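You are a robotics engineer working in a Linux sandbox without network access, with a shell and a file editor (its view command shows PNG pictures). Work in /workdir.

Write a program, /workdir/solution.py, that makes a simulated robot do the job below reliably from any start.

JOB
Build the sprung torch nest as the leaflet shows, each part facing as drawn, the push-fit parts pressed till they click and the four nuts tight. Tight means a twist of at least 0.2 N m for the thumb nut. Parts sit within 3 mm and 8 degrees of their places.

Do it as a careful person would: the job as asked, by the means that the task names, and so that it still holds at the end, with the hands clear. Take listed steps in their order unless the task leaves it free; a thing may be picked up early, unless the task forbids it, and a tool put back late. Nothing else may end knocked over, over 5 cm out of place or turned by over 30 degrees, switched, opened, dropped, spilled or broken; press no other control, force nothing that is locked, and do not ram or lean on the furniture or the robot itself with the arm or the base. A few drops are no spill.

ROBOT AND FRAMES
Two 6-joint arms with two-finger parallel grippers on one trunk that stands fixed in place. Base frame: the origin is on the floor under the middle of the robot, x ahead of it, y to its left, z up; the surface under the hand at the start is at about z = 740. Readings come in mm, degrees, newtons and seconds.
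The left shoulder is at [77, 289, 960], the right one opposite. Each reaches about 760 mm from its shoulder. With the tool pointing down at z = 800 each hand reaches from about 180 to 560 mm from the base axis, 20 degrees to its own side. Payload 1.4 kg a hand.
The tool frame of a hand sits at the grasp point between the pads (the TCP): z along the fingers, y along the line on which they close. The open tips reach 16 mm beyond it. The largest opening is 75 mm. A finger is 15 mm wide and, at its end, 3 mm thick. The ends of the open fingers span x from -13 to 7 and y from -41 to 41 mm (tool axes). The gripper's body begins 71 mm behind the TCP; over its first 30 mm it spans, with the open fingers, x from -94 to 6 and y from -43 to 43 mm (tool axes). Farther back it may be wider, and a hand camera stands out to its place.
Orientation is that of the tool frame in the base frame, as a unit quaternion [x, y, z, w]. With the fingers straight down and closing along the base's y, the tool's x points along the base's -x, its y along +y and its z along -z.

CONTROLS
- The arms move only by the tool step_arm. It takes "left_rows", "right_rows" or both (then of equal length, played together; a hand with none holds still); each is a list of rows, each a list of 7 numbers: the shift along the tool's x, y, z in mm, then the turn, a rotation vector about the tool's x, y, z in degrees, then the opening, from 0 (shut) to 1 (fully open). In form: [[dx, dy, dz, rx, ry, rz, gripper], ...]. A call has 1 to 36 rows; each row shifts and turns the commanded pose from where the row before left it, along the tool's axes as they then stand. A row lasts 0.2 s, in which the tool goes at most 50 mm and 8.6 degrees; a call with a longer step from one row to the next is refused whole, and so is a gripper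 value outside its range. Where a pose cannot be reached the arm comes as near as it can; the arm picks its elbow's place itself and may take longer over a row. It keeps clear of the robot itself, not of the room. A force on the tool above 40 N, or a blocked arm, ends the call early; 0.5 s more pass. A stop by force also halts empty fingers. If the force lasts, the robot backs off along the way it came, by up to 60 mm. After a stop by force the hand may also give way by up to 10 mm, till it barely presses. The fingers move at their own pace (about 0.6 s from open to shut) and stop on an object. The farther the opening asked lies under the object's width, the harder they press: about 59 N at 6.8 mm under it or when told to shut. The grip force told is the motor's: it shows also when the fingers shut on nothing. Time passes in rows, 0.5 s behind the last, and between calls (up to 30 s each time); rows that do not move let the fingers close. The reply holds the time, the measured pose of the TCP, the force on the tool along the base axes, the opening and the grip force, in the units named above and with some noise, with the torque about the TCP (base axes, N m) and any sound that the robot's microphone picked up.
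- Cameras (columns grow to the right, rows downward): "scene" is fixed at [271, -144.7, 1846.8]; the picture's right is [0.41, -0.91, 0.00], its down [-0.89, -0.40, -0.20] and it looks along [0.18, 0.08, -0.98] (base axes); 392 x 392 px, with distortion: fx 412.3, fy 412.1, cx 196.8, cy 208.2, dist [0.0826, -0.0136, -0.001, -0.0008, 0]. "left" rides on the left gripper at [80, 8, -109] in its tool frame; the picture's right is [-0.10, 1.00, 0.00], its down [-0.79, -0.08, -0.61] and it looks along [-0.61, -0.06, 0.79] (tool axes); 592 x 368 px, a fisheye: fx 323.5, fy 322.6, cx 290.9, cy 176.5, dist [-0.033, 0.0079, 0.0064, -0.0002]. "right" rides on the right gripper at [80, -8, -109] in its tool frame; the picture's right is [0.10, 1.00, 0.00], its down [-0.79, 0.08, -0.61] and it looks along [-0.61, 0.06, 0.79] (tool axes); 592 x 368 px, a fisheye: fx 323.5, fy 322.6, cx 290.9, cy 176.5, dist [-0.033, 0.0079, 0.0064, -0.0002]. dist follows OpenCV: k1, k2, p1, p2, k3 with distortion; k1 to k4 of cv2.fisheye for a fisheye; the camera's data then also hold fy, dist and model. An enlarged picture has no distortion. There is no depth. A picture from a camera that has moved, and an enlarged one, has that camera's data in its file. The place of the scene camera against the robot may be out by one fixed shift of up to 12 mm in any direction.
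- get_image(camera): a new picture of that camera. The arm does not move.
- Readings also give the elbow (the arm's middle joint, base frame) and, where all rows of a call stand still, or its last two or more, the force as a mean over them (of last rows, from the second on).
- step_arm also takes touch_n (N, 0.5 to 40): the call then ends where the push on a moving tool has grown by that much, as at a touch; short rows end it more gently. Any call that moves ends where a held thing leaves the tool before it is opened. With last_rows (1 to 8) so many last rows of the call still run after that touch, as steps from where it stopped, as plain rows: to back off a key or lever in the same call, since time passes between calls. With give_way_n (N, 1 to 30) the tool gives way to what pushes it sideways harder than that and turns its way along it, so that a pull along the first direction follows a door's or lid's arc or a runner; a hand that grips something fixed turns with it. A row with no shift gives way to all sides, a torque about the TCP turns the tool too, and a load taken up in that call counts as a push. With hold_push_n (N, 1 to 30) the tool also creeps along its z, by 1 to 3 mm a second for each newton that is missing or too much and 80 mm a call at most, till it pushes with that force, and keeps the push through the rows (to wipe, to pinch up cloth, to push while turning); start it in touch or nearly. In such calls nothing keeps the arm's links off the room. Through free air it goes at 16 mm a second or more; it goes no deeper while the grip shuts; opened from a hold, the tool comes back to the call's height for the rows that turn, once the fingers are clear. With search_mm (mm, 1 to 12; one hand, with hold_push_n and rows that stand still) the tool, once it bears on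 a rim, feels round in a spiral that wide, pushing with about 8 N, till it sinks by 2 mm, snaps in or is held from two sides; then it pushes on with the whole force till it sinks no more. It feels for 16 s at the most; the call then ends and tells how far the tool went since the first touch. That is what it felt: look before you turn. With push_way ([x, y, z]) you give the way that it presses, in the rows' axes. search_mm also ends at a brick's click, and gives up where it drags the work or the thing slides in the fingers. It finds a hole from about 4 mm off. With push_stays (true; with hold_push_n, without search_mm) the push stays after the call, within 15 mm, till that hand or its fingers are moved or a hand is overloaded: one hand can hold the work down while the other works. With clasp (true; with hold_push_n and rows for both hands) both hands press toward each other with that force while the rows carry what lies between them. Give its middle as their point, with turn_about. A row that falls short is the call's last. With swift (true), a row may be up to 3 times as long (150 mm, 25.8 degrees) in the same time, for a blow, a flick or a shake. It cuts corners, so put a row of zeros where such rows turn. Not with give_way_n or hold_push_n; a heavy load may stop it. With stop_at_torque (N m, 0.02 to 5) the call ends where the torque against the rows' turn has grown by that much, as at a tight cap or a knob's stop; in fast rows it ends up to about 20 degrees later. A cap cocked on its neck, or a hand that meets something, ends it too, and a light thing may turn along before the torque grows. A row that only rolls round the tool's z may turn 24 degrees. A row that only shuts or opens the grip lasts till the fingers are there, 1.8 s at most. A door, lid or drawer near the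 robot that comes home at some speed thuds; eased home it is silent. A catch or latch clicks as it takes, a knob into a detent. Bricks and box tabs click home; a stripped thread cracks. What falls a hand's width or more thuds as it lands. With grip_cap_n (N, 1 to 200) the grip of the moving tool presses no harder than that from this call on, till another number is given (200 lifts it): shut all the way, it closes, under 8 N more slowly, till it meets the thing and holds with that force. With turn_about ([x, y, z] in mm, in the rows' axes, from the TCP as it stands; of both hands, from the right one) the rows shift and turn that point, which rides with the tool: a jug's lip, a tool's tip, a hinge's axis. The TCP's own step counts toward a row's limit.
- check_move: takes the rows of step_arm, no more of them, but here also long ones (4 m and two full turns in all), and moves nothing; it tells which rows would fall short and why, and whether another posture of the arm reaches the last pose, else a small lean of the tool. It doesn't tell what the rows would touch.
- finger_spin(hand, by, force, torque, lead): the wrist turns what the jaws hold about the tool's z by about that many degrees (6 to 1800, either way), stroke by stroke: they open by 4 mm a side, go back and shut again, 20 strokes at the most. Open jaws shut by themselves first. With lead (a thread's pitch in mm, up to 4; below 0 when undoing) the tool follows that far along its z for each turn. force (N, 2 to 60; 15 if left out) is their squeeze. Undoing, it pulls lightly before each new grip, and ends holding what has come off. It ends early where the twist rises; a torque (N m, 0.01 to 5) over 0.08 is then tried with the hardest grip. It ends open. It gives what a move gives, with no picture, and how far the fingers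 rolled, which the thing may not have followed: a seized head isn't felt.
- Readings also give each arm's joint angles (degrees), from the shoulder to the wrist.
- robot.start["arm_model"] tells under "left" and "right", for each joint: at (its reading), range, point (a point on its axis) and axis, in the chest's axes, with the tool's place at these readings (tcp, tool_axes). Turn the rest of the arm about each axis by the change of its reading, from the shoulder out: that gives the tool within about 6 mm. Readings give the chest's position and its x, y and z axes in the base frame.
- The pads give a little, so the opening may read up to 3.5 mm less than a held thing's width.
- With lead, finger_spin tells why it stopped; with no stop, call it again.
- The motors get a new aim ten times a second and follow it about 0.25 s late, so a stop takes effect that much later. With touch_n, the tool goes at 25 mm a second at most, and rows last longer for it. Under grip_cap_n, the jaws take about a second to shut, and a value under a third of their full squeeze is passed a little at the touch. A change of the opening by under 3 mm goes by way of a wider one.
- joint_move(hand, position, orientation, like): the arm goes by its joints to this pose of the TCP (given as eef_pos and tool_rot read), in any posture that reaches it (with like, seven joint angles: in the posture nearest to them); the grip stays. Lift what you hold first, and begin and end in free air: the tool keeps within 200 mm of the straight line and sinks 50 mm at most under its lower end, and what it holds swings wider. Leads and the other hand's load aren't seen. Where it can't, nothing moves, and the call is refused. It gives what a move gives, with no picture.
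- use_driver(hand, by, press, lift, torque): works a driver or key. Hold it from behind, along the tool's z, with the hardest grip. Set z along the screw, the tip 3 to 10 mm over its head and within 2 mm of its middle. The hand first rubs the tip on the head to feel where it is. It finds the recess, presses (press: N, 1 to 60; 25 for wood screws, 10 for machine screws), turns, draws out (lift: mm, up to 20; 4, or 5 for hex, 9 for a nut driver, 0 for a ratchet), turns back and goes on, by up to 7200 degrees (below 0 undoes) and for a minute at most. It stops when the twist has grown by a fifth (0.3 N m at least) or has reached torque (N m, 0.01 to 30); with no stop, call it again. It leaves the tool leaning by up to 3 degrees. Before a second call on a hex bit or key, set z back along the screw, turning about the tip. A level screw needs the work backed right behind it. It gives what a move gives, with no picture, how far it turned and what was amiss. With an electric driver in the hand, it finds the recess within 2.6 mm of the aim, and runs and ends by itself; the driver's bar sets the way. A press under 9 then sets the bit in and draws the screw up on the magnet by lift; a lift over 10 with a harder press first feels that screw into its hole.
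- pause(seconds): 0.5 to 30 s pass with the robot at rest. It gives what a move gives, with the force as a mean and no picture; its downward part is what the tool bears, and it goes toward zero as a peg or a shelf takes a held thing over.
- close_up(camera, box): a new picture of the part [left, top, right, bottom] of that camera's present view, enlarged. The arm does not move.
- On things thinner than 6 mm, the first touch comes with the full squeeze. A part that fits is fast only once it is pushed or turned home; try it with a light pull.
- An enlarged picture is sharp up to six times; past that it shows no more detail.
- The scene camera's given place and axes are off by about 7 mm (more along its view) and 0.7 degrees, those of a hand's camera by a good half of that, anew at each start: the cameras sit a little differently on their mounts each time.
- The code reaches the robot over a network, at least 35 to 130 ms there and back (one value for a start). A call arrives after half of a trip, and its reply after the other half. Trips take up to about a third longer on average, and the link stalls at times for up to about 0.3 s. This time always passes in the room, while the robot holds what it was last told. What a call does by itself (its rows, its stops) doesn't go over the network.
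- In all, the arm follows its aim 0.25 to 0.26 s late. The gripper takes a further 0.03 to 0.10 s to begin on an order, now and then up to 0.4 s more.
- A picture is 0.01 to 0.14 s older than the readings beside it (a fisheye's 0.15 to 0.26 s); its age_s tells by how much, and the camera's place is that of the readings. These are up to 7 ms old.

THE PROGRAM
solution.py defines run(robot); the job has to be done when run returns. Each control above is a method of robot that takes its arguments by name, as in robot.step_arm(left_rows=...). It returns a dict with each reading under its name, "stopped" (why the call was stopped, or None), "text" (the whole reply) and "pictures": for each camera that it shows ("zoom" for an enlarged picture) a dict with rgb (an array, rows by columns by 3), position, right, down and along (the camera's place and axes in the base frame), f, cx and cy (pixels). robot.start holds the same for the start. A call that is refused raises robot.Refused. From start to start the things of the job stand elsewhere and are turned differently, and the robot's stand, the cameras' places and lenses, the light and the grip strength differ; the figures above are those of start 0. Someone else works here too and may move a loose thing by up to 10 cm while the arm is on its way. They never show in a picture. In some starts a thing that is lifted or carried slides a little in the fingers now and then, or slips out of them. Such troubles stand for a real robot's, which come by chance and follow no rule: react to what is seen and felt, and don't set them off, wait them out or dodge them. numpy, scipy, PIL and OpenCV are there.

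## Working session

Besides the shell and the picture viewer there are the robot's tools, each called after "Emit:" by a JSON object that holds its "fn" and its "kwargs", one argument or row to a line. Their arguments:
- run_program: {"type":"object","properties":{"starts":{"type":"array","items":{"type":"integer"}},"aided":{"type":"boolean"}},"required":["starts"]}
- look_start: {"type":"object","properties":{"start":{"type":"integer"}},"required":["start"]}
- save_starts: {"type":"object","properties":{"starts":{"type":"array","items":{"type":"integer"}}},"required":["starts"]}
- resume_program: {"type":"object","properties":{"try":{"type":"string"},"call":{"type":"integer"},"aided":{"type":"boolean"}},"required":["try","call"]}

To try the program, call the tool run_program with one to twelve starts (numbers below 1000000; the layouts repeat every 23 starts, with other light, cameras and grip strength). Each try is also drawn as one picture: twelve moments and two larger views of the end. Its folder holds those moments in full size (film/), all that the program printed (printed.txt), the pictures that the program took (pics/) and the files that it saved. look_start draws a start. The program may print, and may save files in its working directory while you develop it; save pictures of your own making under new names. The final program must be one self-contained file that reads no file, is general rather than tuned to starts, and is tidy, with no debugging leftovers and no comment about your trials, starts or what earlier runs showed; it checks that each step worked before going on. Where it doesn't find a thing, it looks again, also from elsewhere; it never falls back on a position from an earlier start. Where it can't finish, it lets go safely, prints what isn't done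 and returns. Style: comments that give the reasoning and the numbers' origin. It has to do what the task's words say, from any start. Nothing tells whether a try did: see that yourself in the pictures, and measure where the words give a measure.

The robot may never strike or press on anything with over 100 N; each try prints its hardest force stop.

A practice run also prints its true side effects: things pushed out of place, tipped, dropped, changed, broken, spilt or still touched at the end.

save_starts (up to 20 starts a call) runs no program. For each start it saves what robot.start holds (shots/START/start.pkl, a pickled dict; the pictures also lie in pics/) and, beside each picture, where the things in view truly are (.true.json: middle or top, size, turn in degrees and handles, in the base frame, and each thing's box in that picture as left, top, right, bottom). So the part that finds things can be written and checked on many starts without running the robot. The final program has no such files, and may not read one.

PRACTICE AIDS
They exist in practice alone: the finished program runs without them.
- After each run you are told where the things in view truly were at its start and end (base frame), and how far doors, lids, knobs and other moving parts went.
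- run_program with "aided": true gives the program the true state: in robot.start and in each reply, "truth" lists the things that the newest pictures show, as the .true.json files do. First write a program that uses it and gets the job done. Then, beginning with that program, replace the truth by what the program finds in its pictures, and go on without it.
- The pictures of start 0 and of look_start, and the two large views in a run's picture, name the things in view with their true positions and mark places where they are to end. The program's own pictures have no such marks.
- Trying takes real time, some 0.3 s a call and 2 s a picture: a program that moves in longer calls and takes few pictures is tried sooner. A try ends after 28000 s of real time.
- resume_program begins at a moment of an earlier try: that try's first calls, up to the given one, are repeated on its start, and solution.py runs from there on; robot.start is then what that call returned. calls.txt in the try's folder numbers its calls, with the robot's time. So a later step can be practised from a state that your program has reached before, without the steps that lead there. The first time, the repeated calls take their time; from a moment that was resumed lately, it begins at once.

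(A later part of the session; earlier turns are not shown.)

```bash
cd /workdir; cat src/10_geom.py src/20_shape.py src/25_parts.py
```

```text
import copy
import itertools
import math
from contextlib import suppress

import cv2
import numpy as np
from scipy.spatial import ConvexHull
from scipy.spatial.transform import Rotation

cv2.setNumThreads(1)

TABLE = 740.0                       # height of the bench, from the task
UP = np.array([0.0, 0.0, 1.0])


# ---------------------------------------------------------------- poses (4 x 4, mm)

def turn(v):
    """Rotation matrix of a rotation vector in radians."""
    return cv2.Rodrigues(np.asarray(v, float))[0]


def unturn(R):
    """Rotation vector in radians of a rotation matrix."""
    return Rotation.from_matrix(R[:3, :3]).as_rotvec()


def pose(p=(0, 0, 0), R=None, yaw=0.0):
    T = np.eye(4)
    T[:3, :3] = turn(UP * math.radians(yaw)) if R is None else R
    T[:3, 3] = p
    return T


def inv(T):
    return pose(-T[:3, :3].T @ T[:3, 3], T[:3, :3].T)


def apply(T, P):
    return np.asarray(P, float) @ T[:3, :3].T + T[:3, 3]


def nudge(x):
    """Pose of six numbers: a shift, then a rotation vector."""
    return pose(x[:3], turn(x[3:]))


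def six(T):
    return np.r_[T[:3, 3], unturn(T)]


def shifted(T, d):
    return pose(T[:3, 3] + d, T[:3, :3])


def yaw_of(T):
    return math.degrees(math.atan2(T[1, 0], T[0, 0]))


def lean_of(T):
    return math.degrees(math.acos(np.clip(T[2, 2], -1, 1)))


def wrap(a, period=360.0):
    return (a + period / 2) % period - period / 2


def unit(v):
    return v / np.maximum(np.linalg.norm(v, axis=-1, keepdims=True), 1e-9)


def norm(v):
    return float(np.linalg.norm(v))


def attitude(heading, tilt):
    """Tool axes with the closing line level: the camera looks toward heading, and the
    fingers swing from straight down by tilt toward that heading (degrees)."""
    return turn(UP * math.radians(heading)) @ turn([0, -math.radians(tilt), 0]) @ np.diag([-1.0, 1, -1])
# ---------------------------------------------------------------- shapes

class Shape:
    """A rigid thing as convex solids, which hide and obstruct, and the edges that a picture shows.
    An edge's tone says whether its inner side is brighter (1), darker (-1) or either (0)."""
    STEP = 0.4                      # mm between edge points, one pixel of a hand camera at the fingers

    def __init__(self):
        self.solids, self.skins, self.sides = [], [], []    # planes and surface points of each solid; flanks
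        self.edges = np.zeros((0, 11))          # point, direction, inward, tone, weight
        self.prisms = []                        # x, y, half length, half width, rounding, top

    def hull(self, points):
        points = np.array(points, float)
        self.solids.append(np.unique(np.round(ConvexHull(points).equations, 5), axis=0))
        if len(points) <= 8:                    # a fisheye bends long edges, so corners alone won't do
            points = np.vstack([np.linspace(a, b, 7) for a, b in itertools.combinations(points, 2)])
        self.skins.append(points)
        return self

    def block(self, x0, x1, y0, y1, z0, z1):
        self.prisms.append(((x0 + x1) / 2, (y0 + y1) / 2, (x1 - x0) / 2, (y1 - y0) / 2, 0, z1))
        return self.hull(list(itertools.product((x0, x1), (y0, y1), (z0, z1))))

    def drum(self, r, z0, z1, x=0.0, y=0.0, weight=1.0):
        a = np.arange(16) * math.pi / 8
        if weight:
            self.sides.append((x, y, r, z0, z1, weight))
        self.prisms.append((x, y, 0, 0, r, z1))
        return self.hull([(x + r * c, y + r * s, z) for c, s in zip(np.cos(a), np.sin(a)) for z in (z0, z1)])

    def sleeve(self, inner, outer, top, weight=1.0):
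        """A hollow drum, made of twelve staves."""
        for a in np.arange(12) * math.pi / 6:
            self.hull([(r * math.cos(b), r * math.sin(b), z) for r in (inner + 0.8, outer)
                       for b in (a - 0.01, a + 0.54) for z in (0, top)])
        self.sides.append((0, 0, outer, 0, top, weight))
        self.prisms.append((0, 0, 0, 0, outer, top))
        return self

    def _add(self, P, D, N, tone, weight):
        rest = np.tile([tone, weight], (len(P), 1))
        self.edges = np.vstack([self.edges, np.c_[P, np.broadcast_to(D, P.shape), np.broadcast_to(N, P.shape), rest]])
        return self

    def line(self, a, b, inward=(0, 0, 0), tone=0, weight=1.0, trim=1.0):
        a, b = np.array(a, float), np.array(b, float)
        s = np.arange(trim, norm(b - a) - trim, self.STEP)[:, None]
        return self._add(a + s * unit(b - a), unit(b - a), inward, tone, weight)

    def loop(self, xy, z, tone=0, weight=1.0, trim=1.0, inward=None):
        """A level outline through corners given anticlockwise."""
        for a, b in zip(xy, xy[1:] + xy[:1]):
            self.line((*a, z), (*b, z), inward or unit(np.array([a[1] - b[1], b[0] - a[0], 0.0])), tone, weight, trim)
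        return self

    def circle(self, r, z, x=0.0, y=0.0, tone=0, weight=1.0):
        a = np.linspace(0, 2 * math.pi, int(2 * math.pi * r / self.STEP), endpoint=False)
        out = np.c_[np.cos(a), np.sin(a), 0 * a]
        return self._add([x, y, z] + r * out, np.cross(UP, out), -out, tone, weight)

    def roller(self, r, x, z, y0, y1, weight=1.0):
        """A drum that lies along y, with the rims of both its ends."""
        a = np.linspace(0, 2 * math.pi, 64, endpoint=False)
        out = np.c_[np.cos(a), 0 * a, np.sin(a)]
        for y in (y0, y1):
            self._add([x, y, z] + r * out, np.cross([0, 1, 0], out), -out, 0, weight)
        self.prisms.append((x, (y0 + y1) / 2, r, (y1 - y0) / 2, 0, z + r))
        return self.hull(np.vstack([[x, y, z] + r * out[::4] for y in (y0, y1)]))

    def casing(self, hx, hy, top):
        """A box with all its edges; highlights blur those of its top."""
        self.block(-hx, hx, -hy, hy, 0, top).loop(rect(hx, hy), top, trim=1.5, weight=0.6)
        for x, y in rect(hx, hy):
            self.line((x, y, 0), (x, y, top), trim=1.5)
        return self.loop(rect(hx, hy), 0, trim=1.5)

    def join(self, other, at):
        """Adds another shape, shifted to the point at."""
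        self.solids += [np.c_[planes[:, :3], planes[:, 3] - planes[:, :3] @ at] for planes in other.solids]
        self.skins += [skin + at for skin in other.skins]
        self.sides += [np.add(side, (at[0], at[1], 0, at[2], at[2], 0)) for side in other.sides]
        self.prisms += [np.add(prism, (at[0], at[1], 0, 0, 0, at[2])) for prism in other.prisms]
        self.edges = np.vstack([self.edges, other.edges + np.r_[at, np.zeros(8)]])
        return self

    def outline(self, eye):
        """All edges as seen from eye: the fixed ones and the flanks of the drums."""
        rows = [self.edges]
        for x, y, r, z0, z1, weight in self.sides:
            d = math.hypot(eye[0] - x, eye[1] - y)
            if d > 1.2 * r:
                z = np.arange(z0 + 0.8, z1 - 0.8, self.STEP)
                for side in (-1, 1):
                    a = math.atan2(eye[1] - y, eye[0] - x) + side * math.acos(r / d)
                    c, s = math.cos(a), math.sin(a)
                    flank = np.tile([x + r * c, y + r * s, 0, 0, 0, 1, -c, -s, 0, 0, weight], (len(z), 1))
                    flank[:, 2] = z
                    rows.append(flank)
        return np.vstack(rows)

    def hides(self, eye, P, grow=-0.25):
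        """Which points lie behind this shape, made larger by grow, as seen from eye."""
        out = np.zeros(len(P), bool)
        for planes in self.solids:
            start = planes[:, :3] @ eye + planes[:, 3] - grow
            rate = (P - eye) @ planes[:, :3].T
            t = -start / np.where(np.abs(rate) < 1e-9, 1e-9, rate)
            enter = np.where(rate < 0, t, 0).max(1)
            leave = np.where(rate >= 0, t, 1).min(1)
            out |= enter < np.minimum(leave, 1)
        return out


def rect(hx, hy, x=0.0, y=0.0):
    return [(x - hx, y - hy), (x + hx, y - hy), (x + hx, y + hy), (x - hx, y + hy)]


def gripper_shape(width):
    """The hand in the tool frame, as the hand cameras show it. A finger has a straight edge at
    x = 7 and a sloping back, and thickens from 2.5 mm at its tip to 24 mm at its root."""
    g = Shape()
    for s in (-1, 1):
        def at(x, thick, z):
            return x, s * (width / 2 + thick), z

        def level(z, back, thick):
            return [at(x, t, z) for x in (7, back) for t in (0, thick)]
        g.hull(level(16, -6.5, 2.5) + level(-12, -29.5, 7.3))
        g.hull(level(-12, -29.5, 7.3) + level(-48, -60, 22.2) + level(-64, -92, 24))
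        g.line(at(7, 2.5, 15), at(7, 7.3, -12), (0, -s, 0), -1).line(at(7, 7.3, -12), at(7, 22.2, -48), (0, -s, 0), -1)
        g.line(at(-7, 0, 15), at(-48.6, 1.9, -35), (1, 0, 0), -1)
        g.line(at(7, 0.5, 16), at(-6, 0, 16), (0, 0, -1), -1, 3, trim=0.5)
        g.line(at(7, 1.2, -5), at(7, 4.2, -55), weight=0.3)
    half = max(46, width / 2 + 24)
    return g.block(-94, 7, -half, half, -100, -58)


def hand_points(width, side):
    """Points on the hand's outside in the tool frame, to keep it off things."""
    P = []
    for z in np.r_[16:-12:-4, -12:-65:-6.5]:
        back = np.interp(z, (-64, -48, -12, 16), (-92, -60, -29.5, -6.5))
        thick = np.interp(z, (-64, -48, -12, 16), (24, 22.2, 7.3, 2.5))
        P += [(x, s * (width / 2 + t), z) for x in np.linspace(7, back, 3 + int(-back / 12)) for s in (-1, 1)
              for t in np.linspace(0, thick, 2 + int(thick / 10))]
    across = np.linspace(-43, 43, 13)                       # the body, as the task gives it
    P += [(x, y, -71) for x in np.linspace(-94, 6, 9) for y in across]
    P += [(x, y, z) for x in (-94, 6) for y in across for z in (-81, -91, -101)]
    P += [(50 * math.cos(a) - 44, 50 * math.sin(a), z) for a in np.arange(12) * math.pi / 6 for z in range(-120, -290, -32)]
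    # The camera is a box of 20 by 20 by 24 mm behind its lens, on a thin strut.
    y = 8 if side == "left" else -8
    P += [(80 + 0.79 * up + 0.61 * back, y + aside, 0.61 * up - 0.79 * back - 109) for up in (-10, 0, 10) for aside in (-11, 0, 11) for back in (0, 12, 24)]
    P += [(x, y + aside, -113) for x in range(6, 80, 8) for aside in (-6, 6)]
    return np.array(P, np.float32)
# ---------------------------------------------------------------- the kit

# Sizes in mm, measured on enlarged pictures of the parts. A part's frame lies in the middle of its
# underside, with the nest's axes: x to the right as seen from the front label, y to the back.
DECK, POST_TOP, PIN_TOP, POCKET_TOP = 17.7, 78.0, 29.7, 24.65
POSTS, PINS = rect(86, 34), [(-52, 0), (52, 0)]
SPRING_LENGTH, PLATE_THICKNESS, TUBE_TOP = 30.0, 8.0, 112.0
PLATE_WEIGHT = 4.3                  # N: 160 cubic cm of aluminium; the other parts weigh too little to matter


def socket(s, hx, hy, floor, top):
    """Adds a bright oblong wall that stands on a dark floor."""
    s.block(-hx, hx, -hy, hy, floor, top).loop(rect(hx, hy), top, weight=1.5)
    for x, y in rect(hx, hy):
        s.line((x, y, floor), (x, y, top))
    return s.loop(rect(hx, hy), floor, tone=1, inward=(0, 0, 1))


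def base_shape():
    outline = rect(109.7, 51.7)             # 220 by 104 with rounded edges, on feet
    s = Shape().block(-109.7, 109.7, -51.7, 51.7, 1.7, DECK - 0.4).loop(outline, DECK - 0.4, trim=3)
    s.loop(outline, 1.7, tone=-1, inward=(0, 0, 1), trim=3, weight=0.5)
    for x, y in outline:
        s.line((x, y, 1.7), (x, y, DECK), trim=2, weight=0.5)
    for x, y in POSTS:                      # the thread begins at 59.5
        s.drum(4, DECK, 60, x, y).drum(3.85, 60, POST_TOP - 2.5, x, y, weight=0.5).circle(2.96, POST_TOP, x, y, weight=3)
        s.circle(4, DECK, x, y).circle(3.9, 59.5, x, y, weight=2)
    for x, y in PINS:
        s.drum(3, DECK, PIN_TOP - 1.2, x, y).circle(2.2, PIN_TOP, x, y).circle(3, DECK, x, y)
    return socket(s, 17.27, 10.32, DECK, POCKET_TOP)


def plate_shape():
    t = PLATE_THICKNESS
    s = Shape().block(-100, -22, -48, 48, 0, t).block(22, 100, -48, 48, 0, t).block(-22, 22, -26, 26, 0, t)
    half = [(-100, -48), (-22, -48), (-22, -26), (22, -26), (22, -48), (100, -48)]
    rim = half + [(-x, -y) for x, y in half]
    s.loop(rim, t, trim=3, weight=0.7).loop(rim, 0, trim=3, weight=0.5)
    for x, y in POSTS:
        s.circle(6.3, t, x, y, weight=0.5)
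    for x, r, top in ((-52, 16.64, 21), (52, 22.45, 15.05)):
        s.drum(r, t, top - 1.6, x).circle(r - 0.8, top, x, tone=1).circle(r, t, x, tone=1)
    return socket(s, 16.8, 23.35, t, 13.95)


def switch_shape():
    s = Shape().casing(14, 7, 18).roller(3.12, 11, 26, -3, 3, weight=2)
    return s.block(-14, 9, -2.5, 2.5, 21.5, 22.6).loop(rect(11.5, 2.5, -2.5), 22.6)


def sensor_shape():
    return Shape().casing(13.5, 20.3, 16.8).roller(4.8, 0, 11.5, -28.7, -20.3).circle(1.87, 17.6, -8.95, -15.2, weight=2)


def buffer_shape():
    return Shape().drum(9, 0.6, 23.8).circle(8, 25, weight=0.7).circle(9, 1).circle(3.2, 25, weight=2)


def spring_shape():
    s = Shape().drum(9.5, 0, SPRING_LENGTH, weight=0.3).circle(9.5, 0.3)
    return s.circle(9.45, SPRING_LENGTH).circle(4.8, SPRING_LENGTH, weight=2)


def bush_shape():
    s = Shape().drum(11, 8, 15.2).drum(5.95, 1.2, 8, weight=0.5)
    return s.circle(10.5, 16).circle(11, 8).circle(4.22, 15.55).circle(4.8, 0, weight=0.5)


def nut_shape():
    s = Shape().drum(13.2, 6, 14.3).drum(8, 0.3, 5.4)
    return s.circle(12.46, 15).circle(12.9, 5.4).circle(8, 0).circle(4.36, 15, weight=2)


def ring_shape():
    return Shape().sleeve(22.6, 28, 18).circle(28, 18).circle(28, 0).circle(24.47, 18).circle(22.8, 1.4, weight=0.5)


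def tube_shape():
    return Shape().sleeve(17.6, 20.9, TUBE_TOP, weight=0.5).circle(20.9, TUBE_TOP).circle(20.9, 0).circle(17.6, TUBE_TOP)


# The first eleven tilts suit any carry. The others go with a grasp high up on the part, which only
# fetches it from far out or from behind the nest, where a degree decides whether the camera clears.
TILTS = np.array([-10, 0, 10, 18, 25, 30, 35, 40, 45, 50, 53, 35, 38, 41, 44, 47, 50, 52, 54, 56, 60, 70, 80])
FETCH = np.arange(len(TILTS))[:, None] > 10
HEADINGS = np.arange(0, 360, 10)
PINCH = np.array([2.0, 0, 13])          # this point of the tool lies on a held part's axis


def grasp(low, heading, tilt):
    """The tool's pose in a part's frame, with the lowest corner of a fingertip at the height low."""
    R = attitude(heading, tilt)
    drop = -((np.array([[7, 0, 16], [-6.5, 0, 16]]) - PINCH) @ R.T)[:, 2].min()
    return pose(UP * (low + drop) - R @ PINCH, R)


class Kind:
    """A sort of part.
    hue: its colour's direction from the bench's in degrees (see likeness), None for white.
    spots, level: where the leaflet puts it, in the base's frame.
    depth: how far above that level it first meets its post or socket.
    width: between the pads; one number for a round part, else two, for a grasp across its x and its y.
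    lows: how far the fingertips stay above its underside, to clear the socket's rim, and when fetching.
    leeway: how much lower they may be and still clear that rim, and how much higher and still hold.
    faced: whether the leaflet says which way it faces."""

    def __init__(self, name, shape, hue, spots, level, depth, width, lows, leeway, faced=False, clicks=False):
        self.name, self.shape, self.hue, self.depth = name, shape, hue, depth
        self.leeway, self.faced, self.clicks = leeway, faced, clicks
        self.seats = [pose((x, y, level)) for x, y in spots]
        self.round = np.isscalar(width)
        self.widths = np.array([width if self.round else np.nan if h % 90 else width[int(h % 180 == 0)] for h in HEADINGS], float)
        self.unsure = np.zeros(len(HEADINGS))       # a cost for the headings of grasps that hold less well
        self.grasps = np.array([[grasp(lows[int(fetch)], h, t) for h in HEADINGS] for t, fetch in zip(TILTS, FETCH[:, 0])])
        skin = np.vstack(shape.skins)
        self.radius, self.height = np.hypot(skin[:, 0], skin[:, 1]).max(), skin[:, 2].max()


MIDDLE, RESTING = [(0, 0)], DECK + SPRING_LENGTH
UPPER_DECK = RESTING + PLATE_THICKNESS
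BASE = base_shape()
SWITCH = Kind("limit switch", switch_shape(), -155, MIDDLE, DECK, POCKET_TOP - DECK, (28, 14), (11, 12.5), (3.5, 2.5), faced=True, clicks=True)
BUFFER = Kind("stop buffer", buffer_shape(), -50, PINS, DECK, PIN_TOP - DECK, 18, (8, 17), (6, 8), clicks=True)
RED = Kind("red spring", spring_shape(), 0, [p for p in POSTS if p[0] < 0], DECK, POST_TOP - DECK, 19, (10, 22), (6, 8))
BLUE = Kind("blue spring", spring_shape(), 115, [p for p in POSTS if p[0] > 0], DECK, POST_TOP - DECK, 19, (10, 22), (6, 8))
PLATE = Kind("plate", plate_shape(), None, MIDDLE, RESTING, POST_TOP - RESTING, (33.4, 47), (8.3, 8.3), (3, 1), faced=True)
BUSH = Kind("guide bush", bush_shape(), None, POSTS, RESTING, POST_TOP - RESTING, 22, (9.3, 10.5), (2, 1))
NUT = Kind("thumb nut", nut_shape(), -73, POSTS, POST_TOP - 6, 6, 26, (6, 9.5), (4.5, 2.5))       # as it sits before the thread takes it
SENSOR = Kind("sensor", sensor_shape(), -83, MIDDLE, UPPER_DECK, 6, (27, 49), (10.5, 12), (4, 2), faced=True, clicks=True)
SENSOR.grasps[:, HEADINGS % 180 == 0, 1, 3] -= 4.2         # lengthwise, one pad bears on the connector's end
SENSOR.unsure = PLATE.unsure = 3 * (HEADINGS % 180 == 0)
RING = Kind("ring", ring_shape(), 174, [(52, 0)], UPPER_DECK, 7, 56, (8, 12), (5, 4), clicks=True)
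# Held at half height, the tube's foot shows in the picture.
TUBE = Kind("tube", tube_shape(), None, [(-52, 0)], UPPER_DECK, 13, 42, (52, 80), (8, 8), faced=True, clicks=True)
LEAFLET = [SWITCH, BUFFER, RED, BLUE, PLATE, BUSH, NUT, SENSOR, RING, TUBE]      # the order of its steps
NUT_HOME, PITCH = RESTING + 16, 1.25         # the nut ends on its bush; M8 thread
```

```bash
cd /workdir; cat src/30_view.py src/40_kin.py
```

```text
# ---------------------------------------------------------------- pictures and pose fitting

class View:
    """One picture with its lens. Points are in the camera's frame: x right, y down, z along."""
    BARE = 323.5                    # focal length of a hand camera's own picture, from the task

    def __init__(self, pic):
        self.focal = np.array([pic["f"], pic.get("fy", pic["f"])])
        self.centre = np.array([pic["cx"], pic["cy"]])
        self.model, self.dist = pic.get("model"), pic.get("dist")
        self.given = pose(pic["position"], Rotation.from_matrix(np.c_[pic["right"], pic["down"], pic["along"]]).as_matrix())
        self.rgb = cv2.GaussianBlur(pic["rgb"].astype(np.float32), (0, 0), 0.7)
        self.size = np.array(self.rgb.shape[1::-1])
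        # Brightness and two colour differences. Colour counts for more, as shadows leave it alone.
        mix = np.array([[0.3, 0.5, 0.2], [1.2, -1.2, 0], [0, -1.2, 1.2]], np.float32)
        self.tint = cv2.transform(self.rgb, mix)

    def pixel(self, Y):
        if self.model == "fisheye":
            r = np.maximum(np.hypot(Y[..., 0], Y[..., 1]), 1e-9)
            a = np.arctan2(r, Y[..., 2])
            xy = Y[..., :2] * (a * np.polyval([*self.dist[::-1], 1], a * a) / r)[..., None]
        else:
            xy = Y[..., :2] / np.maximum(Y[..., 2:], 1e-3)
            if self.dist is not None:
                k1, k2, p1, p2, k3 = self.dist
                x, y, r2 = xy[..., 0], xy[..., 1], (xy ** 2).sum(-1)
                s = np.polyval([k3, k2, k1, 1], np.minimum(r2, 2))
                xy = np.stack([x * s + 2 * p1 * x * y + p2 * (r2 + 2 * x * x),
                               y * s + p1 * (r2 + 2 * y * y) + 2 * p2 * x * y], -1)
        return xy * self.focal + self.centre

    def ray(self, u):
        """Unit rays of pixels: the lens law undone by iteration."""
        want = (np.asarray(u, float) - self.centre) / self.focal
        xy = want.copy()
        for _ in range(8):
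            if self.model == "fisheye":
                a = np.linalg.norm(xy, axis=-1, keepdims=True)
                Y = np.concatenate([xy * np.sinc(a / math.pi), np.cos(a)], -1)
            else:
                Y = np.concatenate([xy, np.ones_like(xy[..., :1])], -1)
            xy = xy + want - (self.pixel(Y) - self.centre) / self.focal
        return unit(Y)

    def inside(self, u, margin=2):
        return ((u >= margin) & (u <= self.size - 1 - margin)).all(-1)

    @staticmethod
    def sample(image, u):
        flat = u.reshape(-1, 2).astype(np.float32)
        rows = np.vstack([flat, np.zeros((-len(flat) % 512, 2), np.float32)]).reshape(-1, 512, 2)
        out = cv2.remap(image, rows, None, cv2.INTER_LINEAR, borderMode=cv2.BORDER_REPLICATE)
        return out.reshape(-1, *image.shape[2:])[:len(flat)].reshape(*u.shape[:-1], *image.shape[2:])

    def silhouette(self, shape, T, grow=0):
        """The pixels that a shape at pose T covers, made wider by grow pixels."""
        mask = np.zeros(self.rgb.shape[:2], np.uint8)
        for skin in shape.skins:
            Y = apply(T, skin)
            Y = Y[unit(Y)[:, 2] > 0.05]
            if len(Y) > 2:
                cv2.fillConvexPoly(mask, cv2.convexHull(np.round(self.pixel(Y)).astype(np.int32)), 1)
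        return cv2.dilate(mask, np.ones((2 * grow + 1,) * 2, np.uint8)) > 0

    def trace(self, shape, T, cover=(), most=500):
        """The visible edge points of a shape at pose T: points, pixels, inward normals, tones, weights.
        cover lists the (shape, pose) of things that may stand in front; they get 1.5 mm of margin."""
        eye = inv(T)[:3, 3]
        E = shape.outline(eye)
        Y = apply(T, E[:, :3])
        keep = (Y[:, 2] > 20) & self.inside(self.pixel(Y), 3)
        E = E[keep][::max(1, keep.sum() // (2 * most))]
        E = E[~shape.hides(eye, E[:, :3])]
        for other, To in cover:
            E = E[~other.hides(inv(To)[:3, 3], apply(inv(To) @ T, E[:, :3]), 1.5)]
        u = self.pixel(apply(T, E[:, :3]))
        along = self.pixel(apply(T, E[:, :3] + 0.1 * E[:, 3:6])) - u
        n = unit(along)[:, ::-1] * [1, -1]
        n *= np.where(((self.pixel(apply(T, E[:, :3] + 0.1 * E[:, 6:9])) - u) * n).sum(1) < 0, -1, 1)[:, None]
        # An edge seen end on crowds its points together: they count by the length that shows.
        length = np.linalg.norm(along, axis=1)
        weight = E[:, 10] * np.minimum(1, length / max(np.median(length), 1e-9)) if len(E) else length
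        return E[:, :3], u, n, E[:, 9], weight

    def contrast(self, u, n, tone, steps):
        """Strength of an edge at each of these steps along each normal, in grey levels a pixel."""
        at = u[:, None] + steps[:, None] * n[:, None]
        slope = (self.sample(self.tint, at + 0.75 * n[:, None]) - self.sample(self.tint, at - 0.75 * n[:, None])) / 1.5
        return np.linalg.norm(slope, axis=-1) * (slope[..., 0] * tone[:, None] >= 0)


class Fit:
    """A fitted pose in the camera's frame, the share of the edges that were found where it puts
    them, and the information matrix of a nudge in the shape's own frame."""

    def __init__(self, T, share=0.0, info=None):
        self.T, self.share, self.info = T, share, np.zeros((6, 6)) if info is None else info


def refine(views, shape, T, slack, cover=(), reach=4.0, prior=None):
    """Moves a shape till its edges lie on those of the pictures, all from one camera place.
    slack: expected error of the prior pose, three mm and three degrees in the shape's frame.
    reach: how far from the edges T may be, in pixels of the bare camera."""
    prior = T if prior is None else prior
    hold = np.diag(1 / np.r_[slack[:3], np.radians(slack[3:])] ** 2)
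    fit = Fit(T)
    for far in [reach * k for k in (1, 0.7, 0.45, 0.3, 0.2) if reach * k > 1] + [1.0, 0.7, 0.7]:
        rows = []
        for view in views:
            P, u, n, tone, weight = view.trace(shape, T, cover)
            if len(P) < 8:
                continue
            zoom = view.focal[0] / View.BARE
            span = max(2.0, far * zoom)
            steps = np.arange(-span - 0.5, span + 0.6, 0.5)
            g = view.contrast(u, n, tone, steps)
            # The strongest peak wins, with a leaning to near ones; a parabola gives its exact place.
            peak = (g[:, 1:-1] >= g[:, :-2]) & (g[:, 1:-1] > g[:, 2:])
            vote = np.sqrt(g[:, 1:-1]) * peak * np.exp(-0.7 * (steps[1:-1] / span) ** 2)
            k, i = vote.argmax(1) + 1, np.arange(len(g))
            lo, mid, hi = g[i, k - 1], g[i, k], g[i, k + 1]
            s = steps[k] + 0.25 * (lo - hi) / np.minimum(lo - 2 * mid + hi, -1e-6)
            seen = np.clip((mid - 1.5) / 4, 0, 1) * (vote.max(1) > 0)      # grain reaches about 1.5
            Y = apply(T, P)
            pull = np.stack([((view.pixel(Y + 0.01 * T[:3, a]) - u) * n).sum(1) / 0.01 for a in range(3)], 1)
            # Points of one picture err together, so a whole picture counts as some 40 of them.
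            sigma = 0.25 + 0.09 * zoom
            rows.append((np.c_[pull, np.cross(P, pull)] / sigma, s * (seen > 0) / sigma, seen, weight,
                         weight * min(1, 40 / weight.sum()), np.full(len(s), max(1.2, 0.3 * span / sigma))))
        if not rows:
            return Fit(T)
        A, r, seen, weight, count, scale = (np.concatenate(c) for c in zip(*rows))
        off, x = six(inv(prior) @ T), np.zeros(6)
        for _ in range(4):
            w = count * seen / (1 + ((r - A @ x) / scale) ** 2) ** 2
            info = A.T @ (A * w[:, None])
            x = np.linalg.solve(info + hold, A.T @ (w * r) - hold @ off)
        T = T @ nudge(x)
        fit = Fit(T, float((weight * np.minimum(1, 2 * seen) * (np.abs(r - A @ x) < 2.2)).sum() / weight.sum()), info)
    return fit


def slide(view, shape, T, span, cover=(), best=1, scored=False, steps=28):
    """Finds a shape up to span pixels from where T puts it: its outline is slid over the picture.
    Gives the best few poses, each T swung about the camera."""
    _, u, n, tone, weight = view.trace(shape, T, cover, 5 * steps)
    if len(u) < 8:
        return [(T, 0.0) if scored else T]
    step = max(1.0, span / steps)
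    soft = cv2.GaussianBlur(view.tint, (0, 0), 0.6 * step)
    grid = np.arange(-span, span + 0.1, step)
    d = np.stack(np.meshgrid(grid, grid), -1)
    at = u + d[:, :, None]
    slope = view.sample(soft, at + step * n) - view.sample(soft, at - step * n)
    g = np.linalg.norm(slope, axis=-1) * (slope[..., 0] * tone >= 0)
    score = ((g / (g + 15)) * view.inside(at) * weight).sum(-1).astype(np.float32)
    tops = np.argwhere(score >= cv2.dilate(score, np.ones((5, 5))))
    tops = sorted(tops, key=lambda k: -score[tuple(k)])[:best]
    mid = view.ray(u.mean(0))
    poses = [pose(R=turn(np.cross(mid, view.ray(u.mean(0) + d[tuple(k)])))) @ T for k in tops]
    return [(S, score[tuple(k)] / weight.sum()) for S, k in zip(poses, tops)] if scored else poses


def find_near(view, shape, T, slack, cover):
    """The best fit of a large thing within some millimetres of T. Long parallel edges let a fit
    stick to the wrong ones, so it starts from more and more places till the match is good."""
    fits = []
    for step, good in ((0, 0.6), (3.5, 0.42), (8, 0)):
        starts = [T @ pose((x, y, 0)) for x, y in rect(step, step)] if step else [T]
        starts += slide(view, shape, T, 14 + 3 * step, cover)
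        fits += [refine([view], shape, S, slack, cover, 10, T) for S in starts]
        fit = max(fits, key=lambda f: f.share - 0.004 * norm((f.T - T)[:3, 3]))
        if fit.share > good:
            break
    return fit
# ---------------------------------------------------------------- arm geometry

def spin(axis, a):
    """Rotation matrices about one coordinate axis for an array of angles."""
    i, j = (axis + 1) % 3, (axis + 2) % 3
    R = np.zeros(np.shape(a) + (3, 3))
    R[..., axis, axis] = 1
    R[..., i, i] = R[..., j, j] = np.cos(a)
    R[..., j, i] = np.sin(a)
    R[..., i, j] = -R[..., j, i]
    return R


class Links:
    """An arm in closed form, with its lengths taken from the robot's own arm model. The joints are
    swivel, shoulder, elbow (0 when straight), wrist pitch, wrist yaw and roll, in radians."""
    # The stated ranges (the bent forearm moves two of them by 14 degrees) less 4 degrees for friction.
    # The swivel stays over the bench; the elbow is neither straight nor folded against the trunk.
    LOW = np.radians([-75, -60, 10, -70, -84, -114])
    HIGH = np.radians([75, 110, 135, 98, 84, 114])

    def __init__(self, model, chest):
        P = np.array(model["point"])[[0, 1, 3, 4, 5, 6]] + chest
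        A = unit(np.array(model["axis"])[[0, 1, 3, 4, 5, 6]])
        self.foot = np.r_[P[0, :2], P[1, 2]]
        wrist = P[5] + A[5] * ((P[4] - P[5]) @ A[5])        # where the last two axes cross

        def across(v):
            return norm(v - A[1] * (v @ A[1]))
        self.lengths = np.array([across(P[1] - self.foot), across(P[2] - P[1]), across(P[3] - P[2]), across(wrist - P[3])])
        self.tcp = np.array(model["tool_axes"]) @ (np.array(model["tcp"]) + chest - wrist)

    def chain(self, q):
        """The tool's pose and its Jacobian (mm and radians a radian, base axes)."""
        swivel = spin(2, q[0])
        slopes = np.r_[math.pi / 2, np.cumsum(q[1:4])]
        P = self.foot + np.cumsum(self.lengths[:, None] * np.c_[np.sin(slopes), np.zeros(4), np.cos(slopes)], 0) @ swivel.T
        pitched = swivel @ spin(1, slopes[3])
        R = pitched @ spin(0, q[4]) @ spin(2, q[5])
        p = P[3] + R @ self.tcp
        axes = np.array([UP, *[swivel[:, 1]] * 3, pitched[:, 0], R[:, 2]])
        return pose(p, R), np.vstack([np.cross(axes, p - np.array([self.foot, *P, P[3]])).T, axes.T])

    def solve(self, T):
        """Joints for an array of poses; out of reach, the elbow comes out negative."""
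        W = T[..., :3, 3] - T[..., :3, :3] @ self.tcp - self.foot
        swivel = np.arctan2(W[..., 1], W[..., 0])
        Q = spin(2, -swivel) @ T[..., :3, :3]
        slope = np.arctan2(Q[..., 0, 2], Q[..., 2, 2]) % (2 * math.pi)
        l0, l1, l2, l3 = self.lengths
        r, z = np.hypot(W[..., 0], W[..., 1]) - l0 - l3 * np.sin(slope), W[..., 2] - l3 * np.cos(slope)
        bend = (r * r + z * z - l1 * l1 - l2 * l2) / (2 * l1 * l2)
        elbow = np.arccos(np.clip(bend, -1, 1))
        shoulder = np.arctan2(r, z) - np.arctan2(l2 * np.sin(elbow), l1 + l2 * np.cos(elbow))
        return np.stack([swivel, shoulder, np.where(bend > 1, 1 - bend, elbow), slope - shoulder - elbow,
                         -np.arcsin(np.clip(Q[..., 1, 2], -1, 1)), np.arctan2(Q[..., 1, 0], Q[..., 1, 1])], -1)

    @classmethod
    def room(cls, q):
        """Degrees left to the nearest joint limit."""
        return np.degrees(np.minimum(q - cls.LOW, cls.HIGH - q).min(-1))

    @classmethod
    def confine(cls, q):
        """The nearest joints within range. Where the elbow can stretch no more, the hand stays short but keeps its lean."""
        lack, slack = cls.LOW[2] - np.clip(q[..., 2:3], 0, cls.LOW[2]), np.radians([3, 3, 0, 3, 3, 3])
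        return np.clip(q - lack * [0, 0.5, 0, 0.5, 0, 0], cls.LOW - slack, cls.HIGH + slack)


class Belief:
    """A Kalman filter for where the hands truly are. Each arm has 24 unknowns: joint offsets, sag
    of the three pitch joints, a shift of the whole arm, the camera's seat, and a remainder that
    holds only near the present posture. The last three unknowns are the nest base's place."""
    OFFSET, SAG, SHIFT, SEAT, REST = slice(0, 6), slice(6, 9), slice(9, 12), slice(12, 18), slice(18, 24)
    SPREAD = np.r_[np.radians([0.5, 0.7, 0.7, 3, 2, 2, 0.5, 0.5, 0.5]), [12] * 3,
                   [5] * 3, np.radians([0.3] * 3), [1.0] * 3, np.radians([0.2] * 3)]
    LOOSE = np.array([60.0, 60.0, 0.3])        # how little is known of a base that is newly found

    def __init__(self):
        self.x = np.zeros(51)
        self.P = np.diag(np.r_[self.SPREAD, self.SPREAD, self.LOOSE] ** 2)

    def base(self, x=None):
        x = self.x if x is None else x
        return pose((x[48], x[49], TABLE), yaw=math.degrees(x[50]))

    def put_base(self, B, spread):
        self.x[48:] = B[0, 3], B[1, 3], math.radians(yaw_of(B))
        self.P[48:], self.P[:, 48:] = 0, 0
        self.P[48:, 48:] = np.diag(np.square(spread))

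    def loosen(self, mm, degrees):
        """The base may have been pushed by about so much."""
        self.P[48:, 48:] += np.diag([mm, mm, math.radians(degrees)]) ** 2

    def fade(self, arm, angle):
        """The remainder is forgotten as the joints travel; 0.6 rad is about a hand's width of travel.
        Even the least move stirs the play in the gears."""
        i = np.arange(18, 24) + arm.first
        keep = 0.85 * math.exp(-angle / 0.6)
        self.x[i] *= keep
        self.P[i] *= keep
        self.P[:, i] *= keep
        self.P[i, i] += (1 - keep ** 2) * self.SPREAD[self.REST] ** 2

    def learn(self, predict, fit, gate=40.0):
        """Takes in a fit whose pose predict(x) should give. False if it is too unlikely."""
        x = self.x.copy()
        noise = np.linalg.inv(fit.info + np.eye(6) * 1e-4) + np.diag([0.1] * 3 + [5e-4] * 3) ** 2
        for _ in range(3):
            r = six(inv(fit.T) @ predict(x))
            H = np.stack([(six(inv(fit.T) @ predict(x + 1e-5 * e)) - r) / 1e-5 for e in np.eye(51)], 1)
            miss = -r - H @ (self.x - x)
            S = H @ self.P @ H.T + noise
            K = np.linalg.solve(S, H @ self.P).T
            x = self.x + K @ miss
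            if np.abs(r[:3]).max() < 3:
                break
        self.surprise = float(miss @ np.linalg.solve(S, miss))
        if self.surprise > gate:
            return False
        self.x, self.P = x, self.P - K @ S @ K.T
        return True


class Limb:
    """An arm's geometry with the errors that the belief holds for it."""

    def __init__(self, side, start, belief):
        self.side, self.belief, self.first = side, belief, 0 if side == "left" else 24
        self.links = Links(start["arm_model"][side], np.array(start["chest position"]))
        self.seat = inv(self.read_pose(start)) @ View(start["pictures"][side]).given
        self.q = self.links.solve(self.read_pose(start))

    def read_pose(self, reply):
        return pose(reply[self.side + "_eef_pos"], Rotation.from_quat(reply[self.side + "_tool_rot"]).as_matrix())

    def errors(self, x=None):
        return (self.belief.x if x is None else x)[self.first:self.first + 24]

    @staticmethod
    def slant(q, e):
        """Joint errors at q: the offsets, and sag by how level the link behind each joint lies."""
        d = np.broadcast_to(e[Belief.OFFSET], q.shape).copy()
        d[..., 1:4] += e[Belief.SAG] * np.sin(np.cumsum(q[..., 1:4], -1))
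        return d

    def tool(self, q=None, x=None):
        """The tool's true pose at these joint readings."""
        q, e = self.q if q is None else q, self.errors(x)
        return shifted(self.links.chain(q + self.slant(q, e))[0], e[Belief.SHIFT]) @ nudge(e[Belief.REST])

    def mount(self, x=None):
        return self.seat @ nudge(self.errors(x)[Belief.SEAT])

    def camera(self, x=None):
        return self.tool(x=x) @ self.mount(x)

    def joints(self, T):
        """The joint readings that put the tool truly at T (an array of poses)."""
        e = self.errors()
        T = T @ inv(nudge(e[Belief.REST]))
        T[..., :3, 3] -= e[Belief.SHIFT]
        q = self.links.solve(T)
        return q - self.slant(q - self.slant(q, e), e)
```

```bash
cd /workdir; cat src/50_arm.py
```

```text
# ---------------------------------------------------------------- driving a soft arm

class Trouble(Exception):
    """A step did not work out; the message says what was seen or felt."""


class Missing(Trouble):
    """A thing is not where it was seen."""


class Stopped(Trouble):
    """The robot ended a move early."""


def blend(A, B, s):
    """The pose at the share s of the straight way from A to B."""
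    return pose(A[:3, 3] + s * (B[:3, 3] - A[:3, 3]), A[:3, :3] @ turn(s * unturn(inv(A) @ B)))


class Arm(Limb):
    """Each joint is a spring behind dry friction: it trails its command by a fixed angle in the
    way that it last moved, and bends under load. The commands make up for both."""
    DRAG = np.radians([0.25, 0.8, 0.5, 0.35, 0.3, 0.25])    # command less reading in slow free moves
    LEAST = np.radians([0.025, 0.03, 0.04, 0.06, 0.08, 0.15])   # turns that shift the tool by 0.25 mm
    JITTER = np.r_[[0.55] * 3, np.radians([0.1] * 3)]        # scatter of where a call ends
    STIFF = np.array([80e3, 80e3, 80e3, 10e3, 10e3, 10e3])  # N mm a radian, from pressing on the bench
    FINE = [1, 3, 4]                                        # shoulder and wrist; the elbow moves in jerks of 4 mm
    FULL = 75.0                                             # the largest opening

    def __init__(self, robot, side, belief):
        super().__init__(side, robot.start, belief)
        self.robot, self.reply = robot, robot.start
        self.aim, self.way = self.q.copy(), np.zeros(6)
        self.trail = np.r_[np.zeros(6), self.DRAG]          # each joint's bias and drag, as learnt so far
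        self.doubt = np.diag(np.r_[np.radians([0.15] * 6), 0.3 * self.DRAG] ** 2)
        self.opening = self.width = min(self.FULL, robot.start[side + "_gripper_width"])
        self.bend = np.zeros(6)                             # the part of the command that bears a load
        self.weight, self.burden = 0.0, np.zeros(3)         # of a heavy part, in N, and its place in the tool's frame
        self.clicked = False

    def sag(self, q):
        """How far the part in the hand bends each joint."""
        if not self.weight:
            return np.zeros(6)
        T, J = self.links.chain(q)
        return J.T @ np.r_[UP, np.cross(T[:3, :3] @ self.burden, UP)] * self.weight / self.STIFF

    def take(self, reply):
        q = self.links.solve(self.read_pose(reply))
        self.belief.fade(self, norm(q - self.q))
        self.reply, self.q, self.width = reply, q, reply[self.side + "_gripper_width"]

    def listen(self, reply):
        """A push fit snaps as it goes home, and pops if it comes out again."""
        for line in reply["text"].splitlines():
            if line.startswith("heard:"):
                log('  ' + line)  #D
                self.clicked = ("snap" in line or "click" in line or self.clicked) and not line.endswith("pop")
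        return reply

    def send(self, aims, openings, **options):
        """Plays joint commands, one a row; a step beyond a row's 50 mm or 8.6 degrees is split."""
        rows, ends = [], []
        A = self.links.chain(self.aim)[0]
        for aim, opening in zip(aims, openings):
            start, step = ends[-1] if ends else self.aim, six(inv(A) @ self.links.chain(aim)[0])
            parts = math.ceil(max(norm(step[:3]) / 46, math.degrees(norm(step[3:])) / 8, 1e-9))
            for k in range(1, parts + 1):
                ends.append(start + (aim - start) * k / parts)
                B = self.links.chain(ends[-1])[0]
                step, A = six(inv(A) @ B), B
                rows.append([*step[:3].tolist(), *np.degrees(step[3:]).tolist(), min(1.0, float(opening) / self.FULL)])
        for i in range(0, len(rows), 36):
            reply = self.robot.step_arm(**{self.side + "_rows": rows[i:i + 36]}, **options)
            self.aim, self.opening = ends[i:i + 36][-1], rows[i:i + 36][-1][6] * self.FULL
            self.take(reply)
            self.listen(reply)
            if reply["stopped"]:
                self.aim, self.bend = self.q.copy(), np.zeros(6)
                raise Stopped(reply["stopped"])
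            if "out of reach" in reply["text"]:
                # The command stays where the arm got to, which only the reading tells.
                self.aim, self.bend = self.q + self.trail[:6] + self.way * self.trail[6:], np.zeros(6)
                raise Trouble(f"the {self.side} arm fell short")

    def commands(self, path, force=(0, 0, 0), torque=(0, 0, 0), start=None):
        """Commands that lead the joints along a path, while the tool comes to exert a force and torque."""
        aims, last, aim = [], (self.q if start is None else start).copy(), self.aim - self.bend
        bend, before = self.links.chain(path[-1])[1].T @ np.r_[force, torque] / self.STIFF, self.bend - self.sag(last)
        for k, q in enumerate(path, 1):
            goes = np.abs(q - last) > self.LEAST
            self.way = np.where(goes, np.sign(q - last), self.way)
            aim = np.where(goes, q + self.trail[:6] + self.way * self.trail[6:], aim)
            last = np.where(goes, q, last)
            aims.append(aim + self.sag(q) + before + (bend - before) * k / len(path))
        self.bend = bend + self.sag(path[-1])
        return aims

    def follow(self, path, opening=None, **load):
        """Moves through joint readings, one a row, while pressing on something."""
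        aims = self.commands(path, **load)
        self.send(aims, [self.opening if opening is None else opening] * len(aims))

    def glide(self, path, opening=None, wait=0):
        """The same in free air, where the joints' trailing is learnt anew. They are left in the middle
        of their friction, so that none of them lets go later. The opening changes after wait rows."""
        before, aims = self.q, self.commands(path)
        aims += [aims[-1], aims[-1], np.where(self.way, path[-1] + self.trail[:6] + self.bend, aims[-1])]
        self.send(aims, [self.opening if opening is None or k < wait else opening for k in range(len(aims))])
        self.learn_trail(aims[-2] - self.bend, before, np.vstack([before, path])[-5:][0])
        self.way = np.zeros(6)

    def learn_trail(self, aim, before, recent):
        """A Kalman step from the joints that were sliding when the move ended."""
        self.doubt[:6, :6] += np.diag((0.2 * self.DRAG) ** 2) * min(1, 0.1 + norm(self.q - before))
        slid = (self.q - recent) * self.way > 3 * self.LEAST
        H = np.c_[np.eye(6), np.diag(self.way)][slid]
        spread = np.linalg.pinv(self.links.chain(self.q)[1])[slid] * self.JITTER
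        noise = spread @ spread.T + np.diag((0.15 * self.DRAG[slid]) ** 2)
        gain = self.doubt @ H.T @ np.linalg.inv(H @ self.doubt @ H.T + noise)
        self.trail += gain @ ((aim - self.q)[slid] - H @ self.trail)
        self.doubt -= gain @ H @ self.doubt

    def trim(self, goal, P):
        """A small, exact move toward goal, as far as it goes without the elbow. The place of the point P and
        the turn about the vertical count most: a lean of 1 degree weighs as much as 0.7 mm."""
        T, use = self.tool(), [0, 1, 3, 4, 5]
        J = np.vstack([self.rates(P), self.links.chain(self.q)[1][3:]])[:, use]
        weights = np.array([1, 1, 0.6, 40, 40, 90])
        q = self.q.copy()
        q[use] += np.linalg.lstsq(J * weights[:, None], weights * np.r_[apply(goal @ inv(T), P) - P, unturn(goal @ inv(T))], rcond=None)[0]
        self.glide(np.array([q]))

    def creep(self, turns, forces):
        """Turns only the fine joints, from where they stand, while pressing down with these forces.
        A joint that has been still for three rows rests in the middle of its friction."""
        steps = np.zeros((len(turns), 6))
        steps[:, self.FINE] = turns
        moves = np.sign(np.diff(steps, axis=0, prepend=0))
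        for k in (1, 2):
            moves[1:] = np.where(moves[1:] == 0, moves[:-1], moves[1:])
        bends = self.sag(self.q) - np.outer(forces, self.links.chain(self.q)[1][2] / self.STIFF)
        self.way, self.bend = moves[-1], bends[-1]
        self.send(self.q + steps + self.trail[:6] + moves * self.trail[6:] + bends, [self.opening] * len(steps))

    def peck(self, P, mouth, sway, force):
        """Sets the point P down just short of mouth, wipes it outward with about 1 N and a sway to
        both sides, so that it drops in where it passes the mouth, and presses it on with force."""
        rates, out = self.rates(P)[:, self.FINE], unit((P - self.links.foot) * [1, 1, 0])
        down = np.array([-1 / rates[2, 0], 0, 0])           # a millimetre of the shoulder's arc
        land = np.linalg.solve(rates, mouth - 1.5 * out - P)
        clear = min(land[0] / down[0], P[2] - mouth[2])
        lift = max(5, 4 - clear) if clear < 2.5 else 0
        aimed, borne = land * [0, 1, 1] - lift * down, land + 4 * down
        turns = [*np.linspace(0 * down, -lift * down, 4)[[1, 2, 3, 3] if lift else []]]
        turns += [*np.linspace(-lift * down, aimed, 3)[[1, 2, 2]], *np.linspace(aimed, borne, 3 + int((borne - aimed)[0] / down[0] / 2.2))[1:]]
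        k = np.arange(1, 29)[:, None]
        wipe = out * 3 * np.minimum(k / 20, 1) + np.cross(UP, out) * sway * np.sin(k * math.pi / 4) - UP * np.maximum(k / 28, (k - 18) / 2.5)
        turns += [*(borne + np.linalg.solve(rates, wipe.T).T)]
        self.creep(turns, force * np.clip(np.arange(-len(turns), 0) / 7 + 1.2, 0, 1))

    def press(self, P, force):
        """Presses the point P down, a little along the fingers, which spares the soft wrist.
        False, with nothing done, if a joint would bend by over 8 degrees: at 10 the robot calls it blocked."""
        way = unit(0.6 * self.tool()[:3, 2] - UP)
        arm = P - self.tool()[:3, 3]
        if np.abs(self.rates(P).T @ way * force / self.STIFF).max() > math.radians(8):
            return False
        self.follow([self.q] * 4, force=force * way, torque=np.cross(arm, force * way))
        return True

    def rates(self, P):
        """How a point of the room that rides with the tool moves with each joint, mm a radian."""
        J = self.links.chain(self.q)[1]
        return J[:3] + np.cross(J[3:].T, P - self.tool()[:3, 3]).T

    def line(self, goal, pace, start=None):
        """Joints along the straight way of the tool to goal, pace mm a row."""
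        start = self.tool() if start is None else start
        step = six(inv(start) @ goal)
        n = math.ceil(max(norm(step[:3]), 300 * norm(step[3:]), 1e-9) / pace)
        return Links.confine(self.joints(np.array([blend(start, goal, k / n) for k in range(1, n + 1)])))

    def miss(self, goal):
        """How far the tool is from goal, with half a finger's length of leverage on its turn."""
        step = six(inv(self.tool()) @ goal)
        return norm(step[:3]) + 30 * norm(step[3:])

    def rest(self):
        """Lets the arm settle before a look, as a picture may be a quarter of a second old."""
        self.take(self.listen(self.robot.pause(seconds=0.5)))

    def set_opening(self, opening):
        self.send([self.aim], [opening])

    def grasp(self, name, *widths):
        """Shuts the fingers on something of one of these widths; the pads give by about 1.5 mm."""
        self.set_opening(0)
        log('  width', self.width, widths)  #D
        if np.abs(self.width + 1.5 - np.array(widths)).min() > 3.5:
            raise Missing(f"the fingers closed on {self.width:.0f} mm, not on the {name}")

    def ease(self):
        """Takes the load off the joints where they stand, so that the hand won't jump when it lets go."""
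        self.bend, self.way = self.sag(self.q), np.zeros(6)
        self.send([self.q + self.trail[:6] + self.bend], [self.opening])
```

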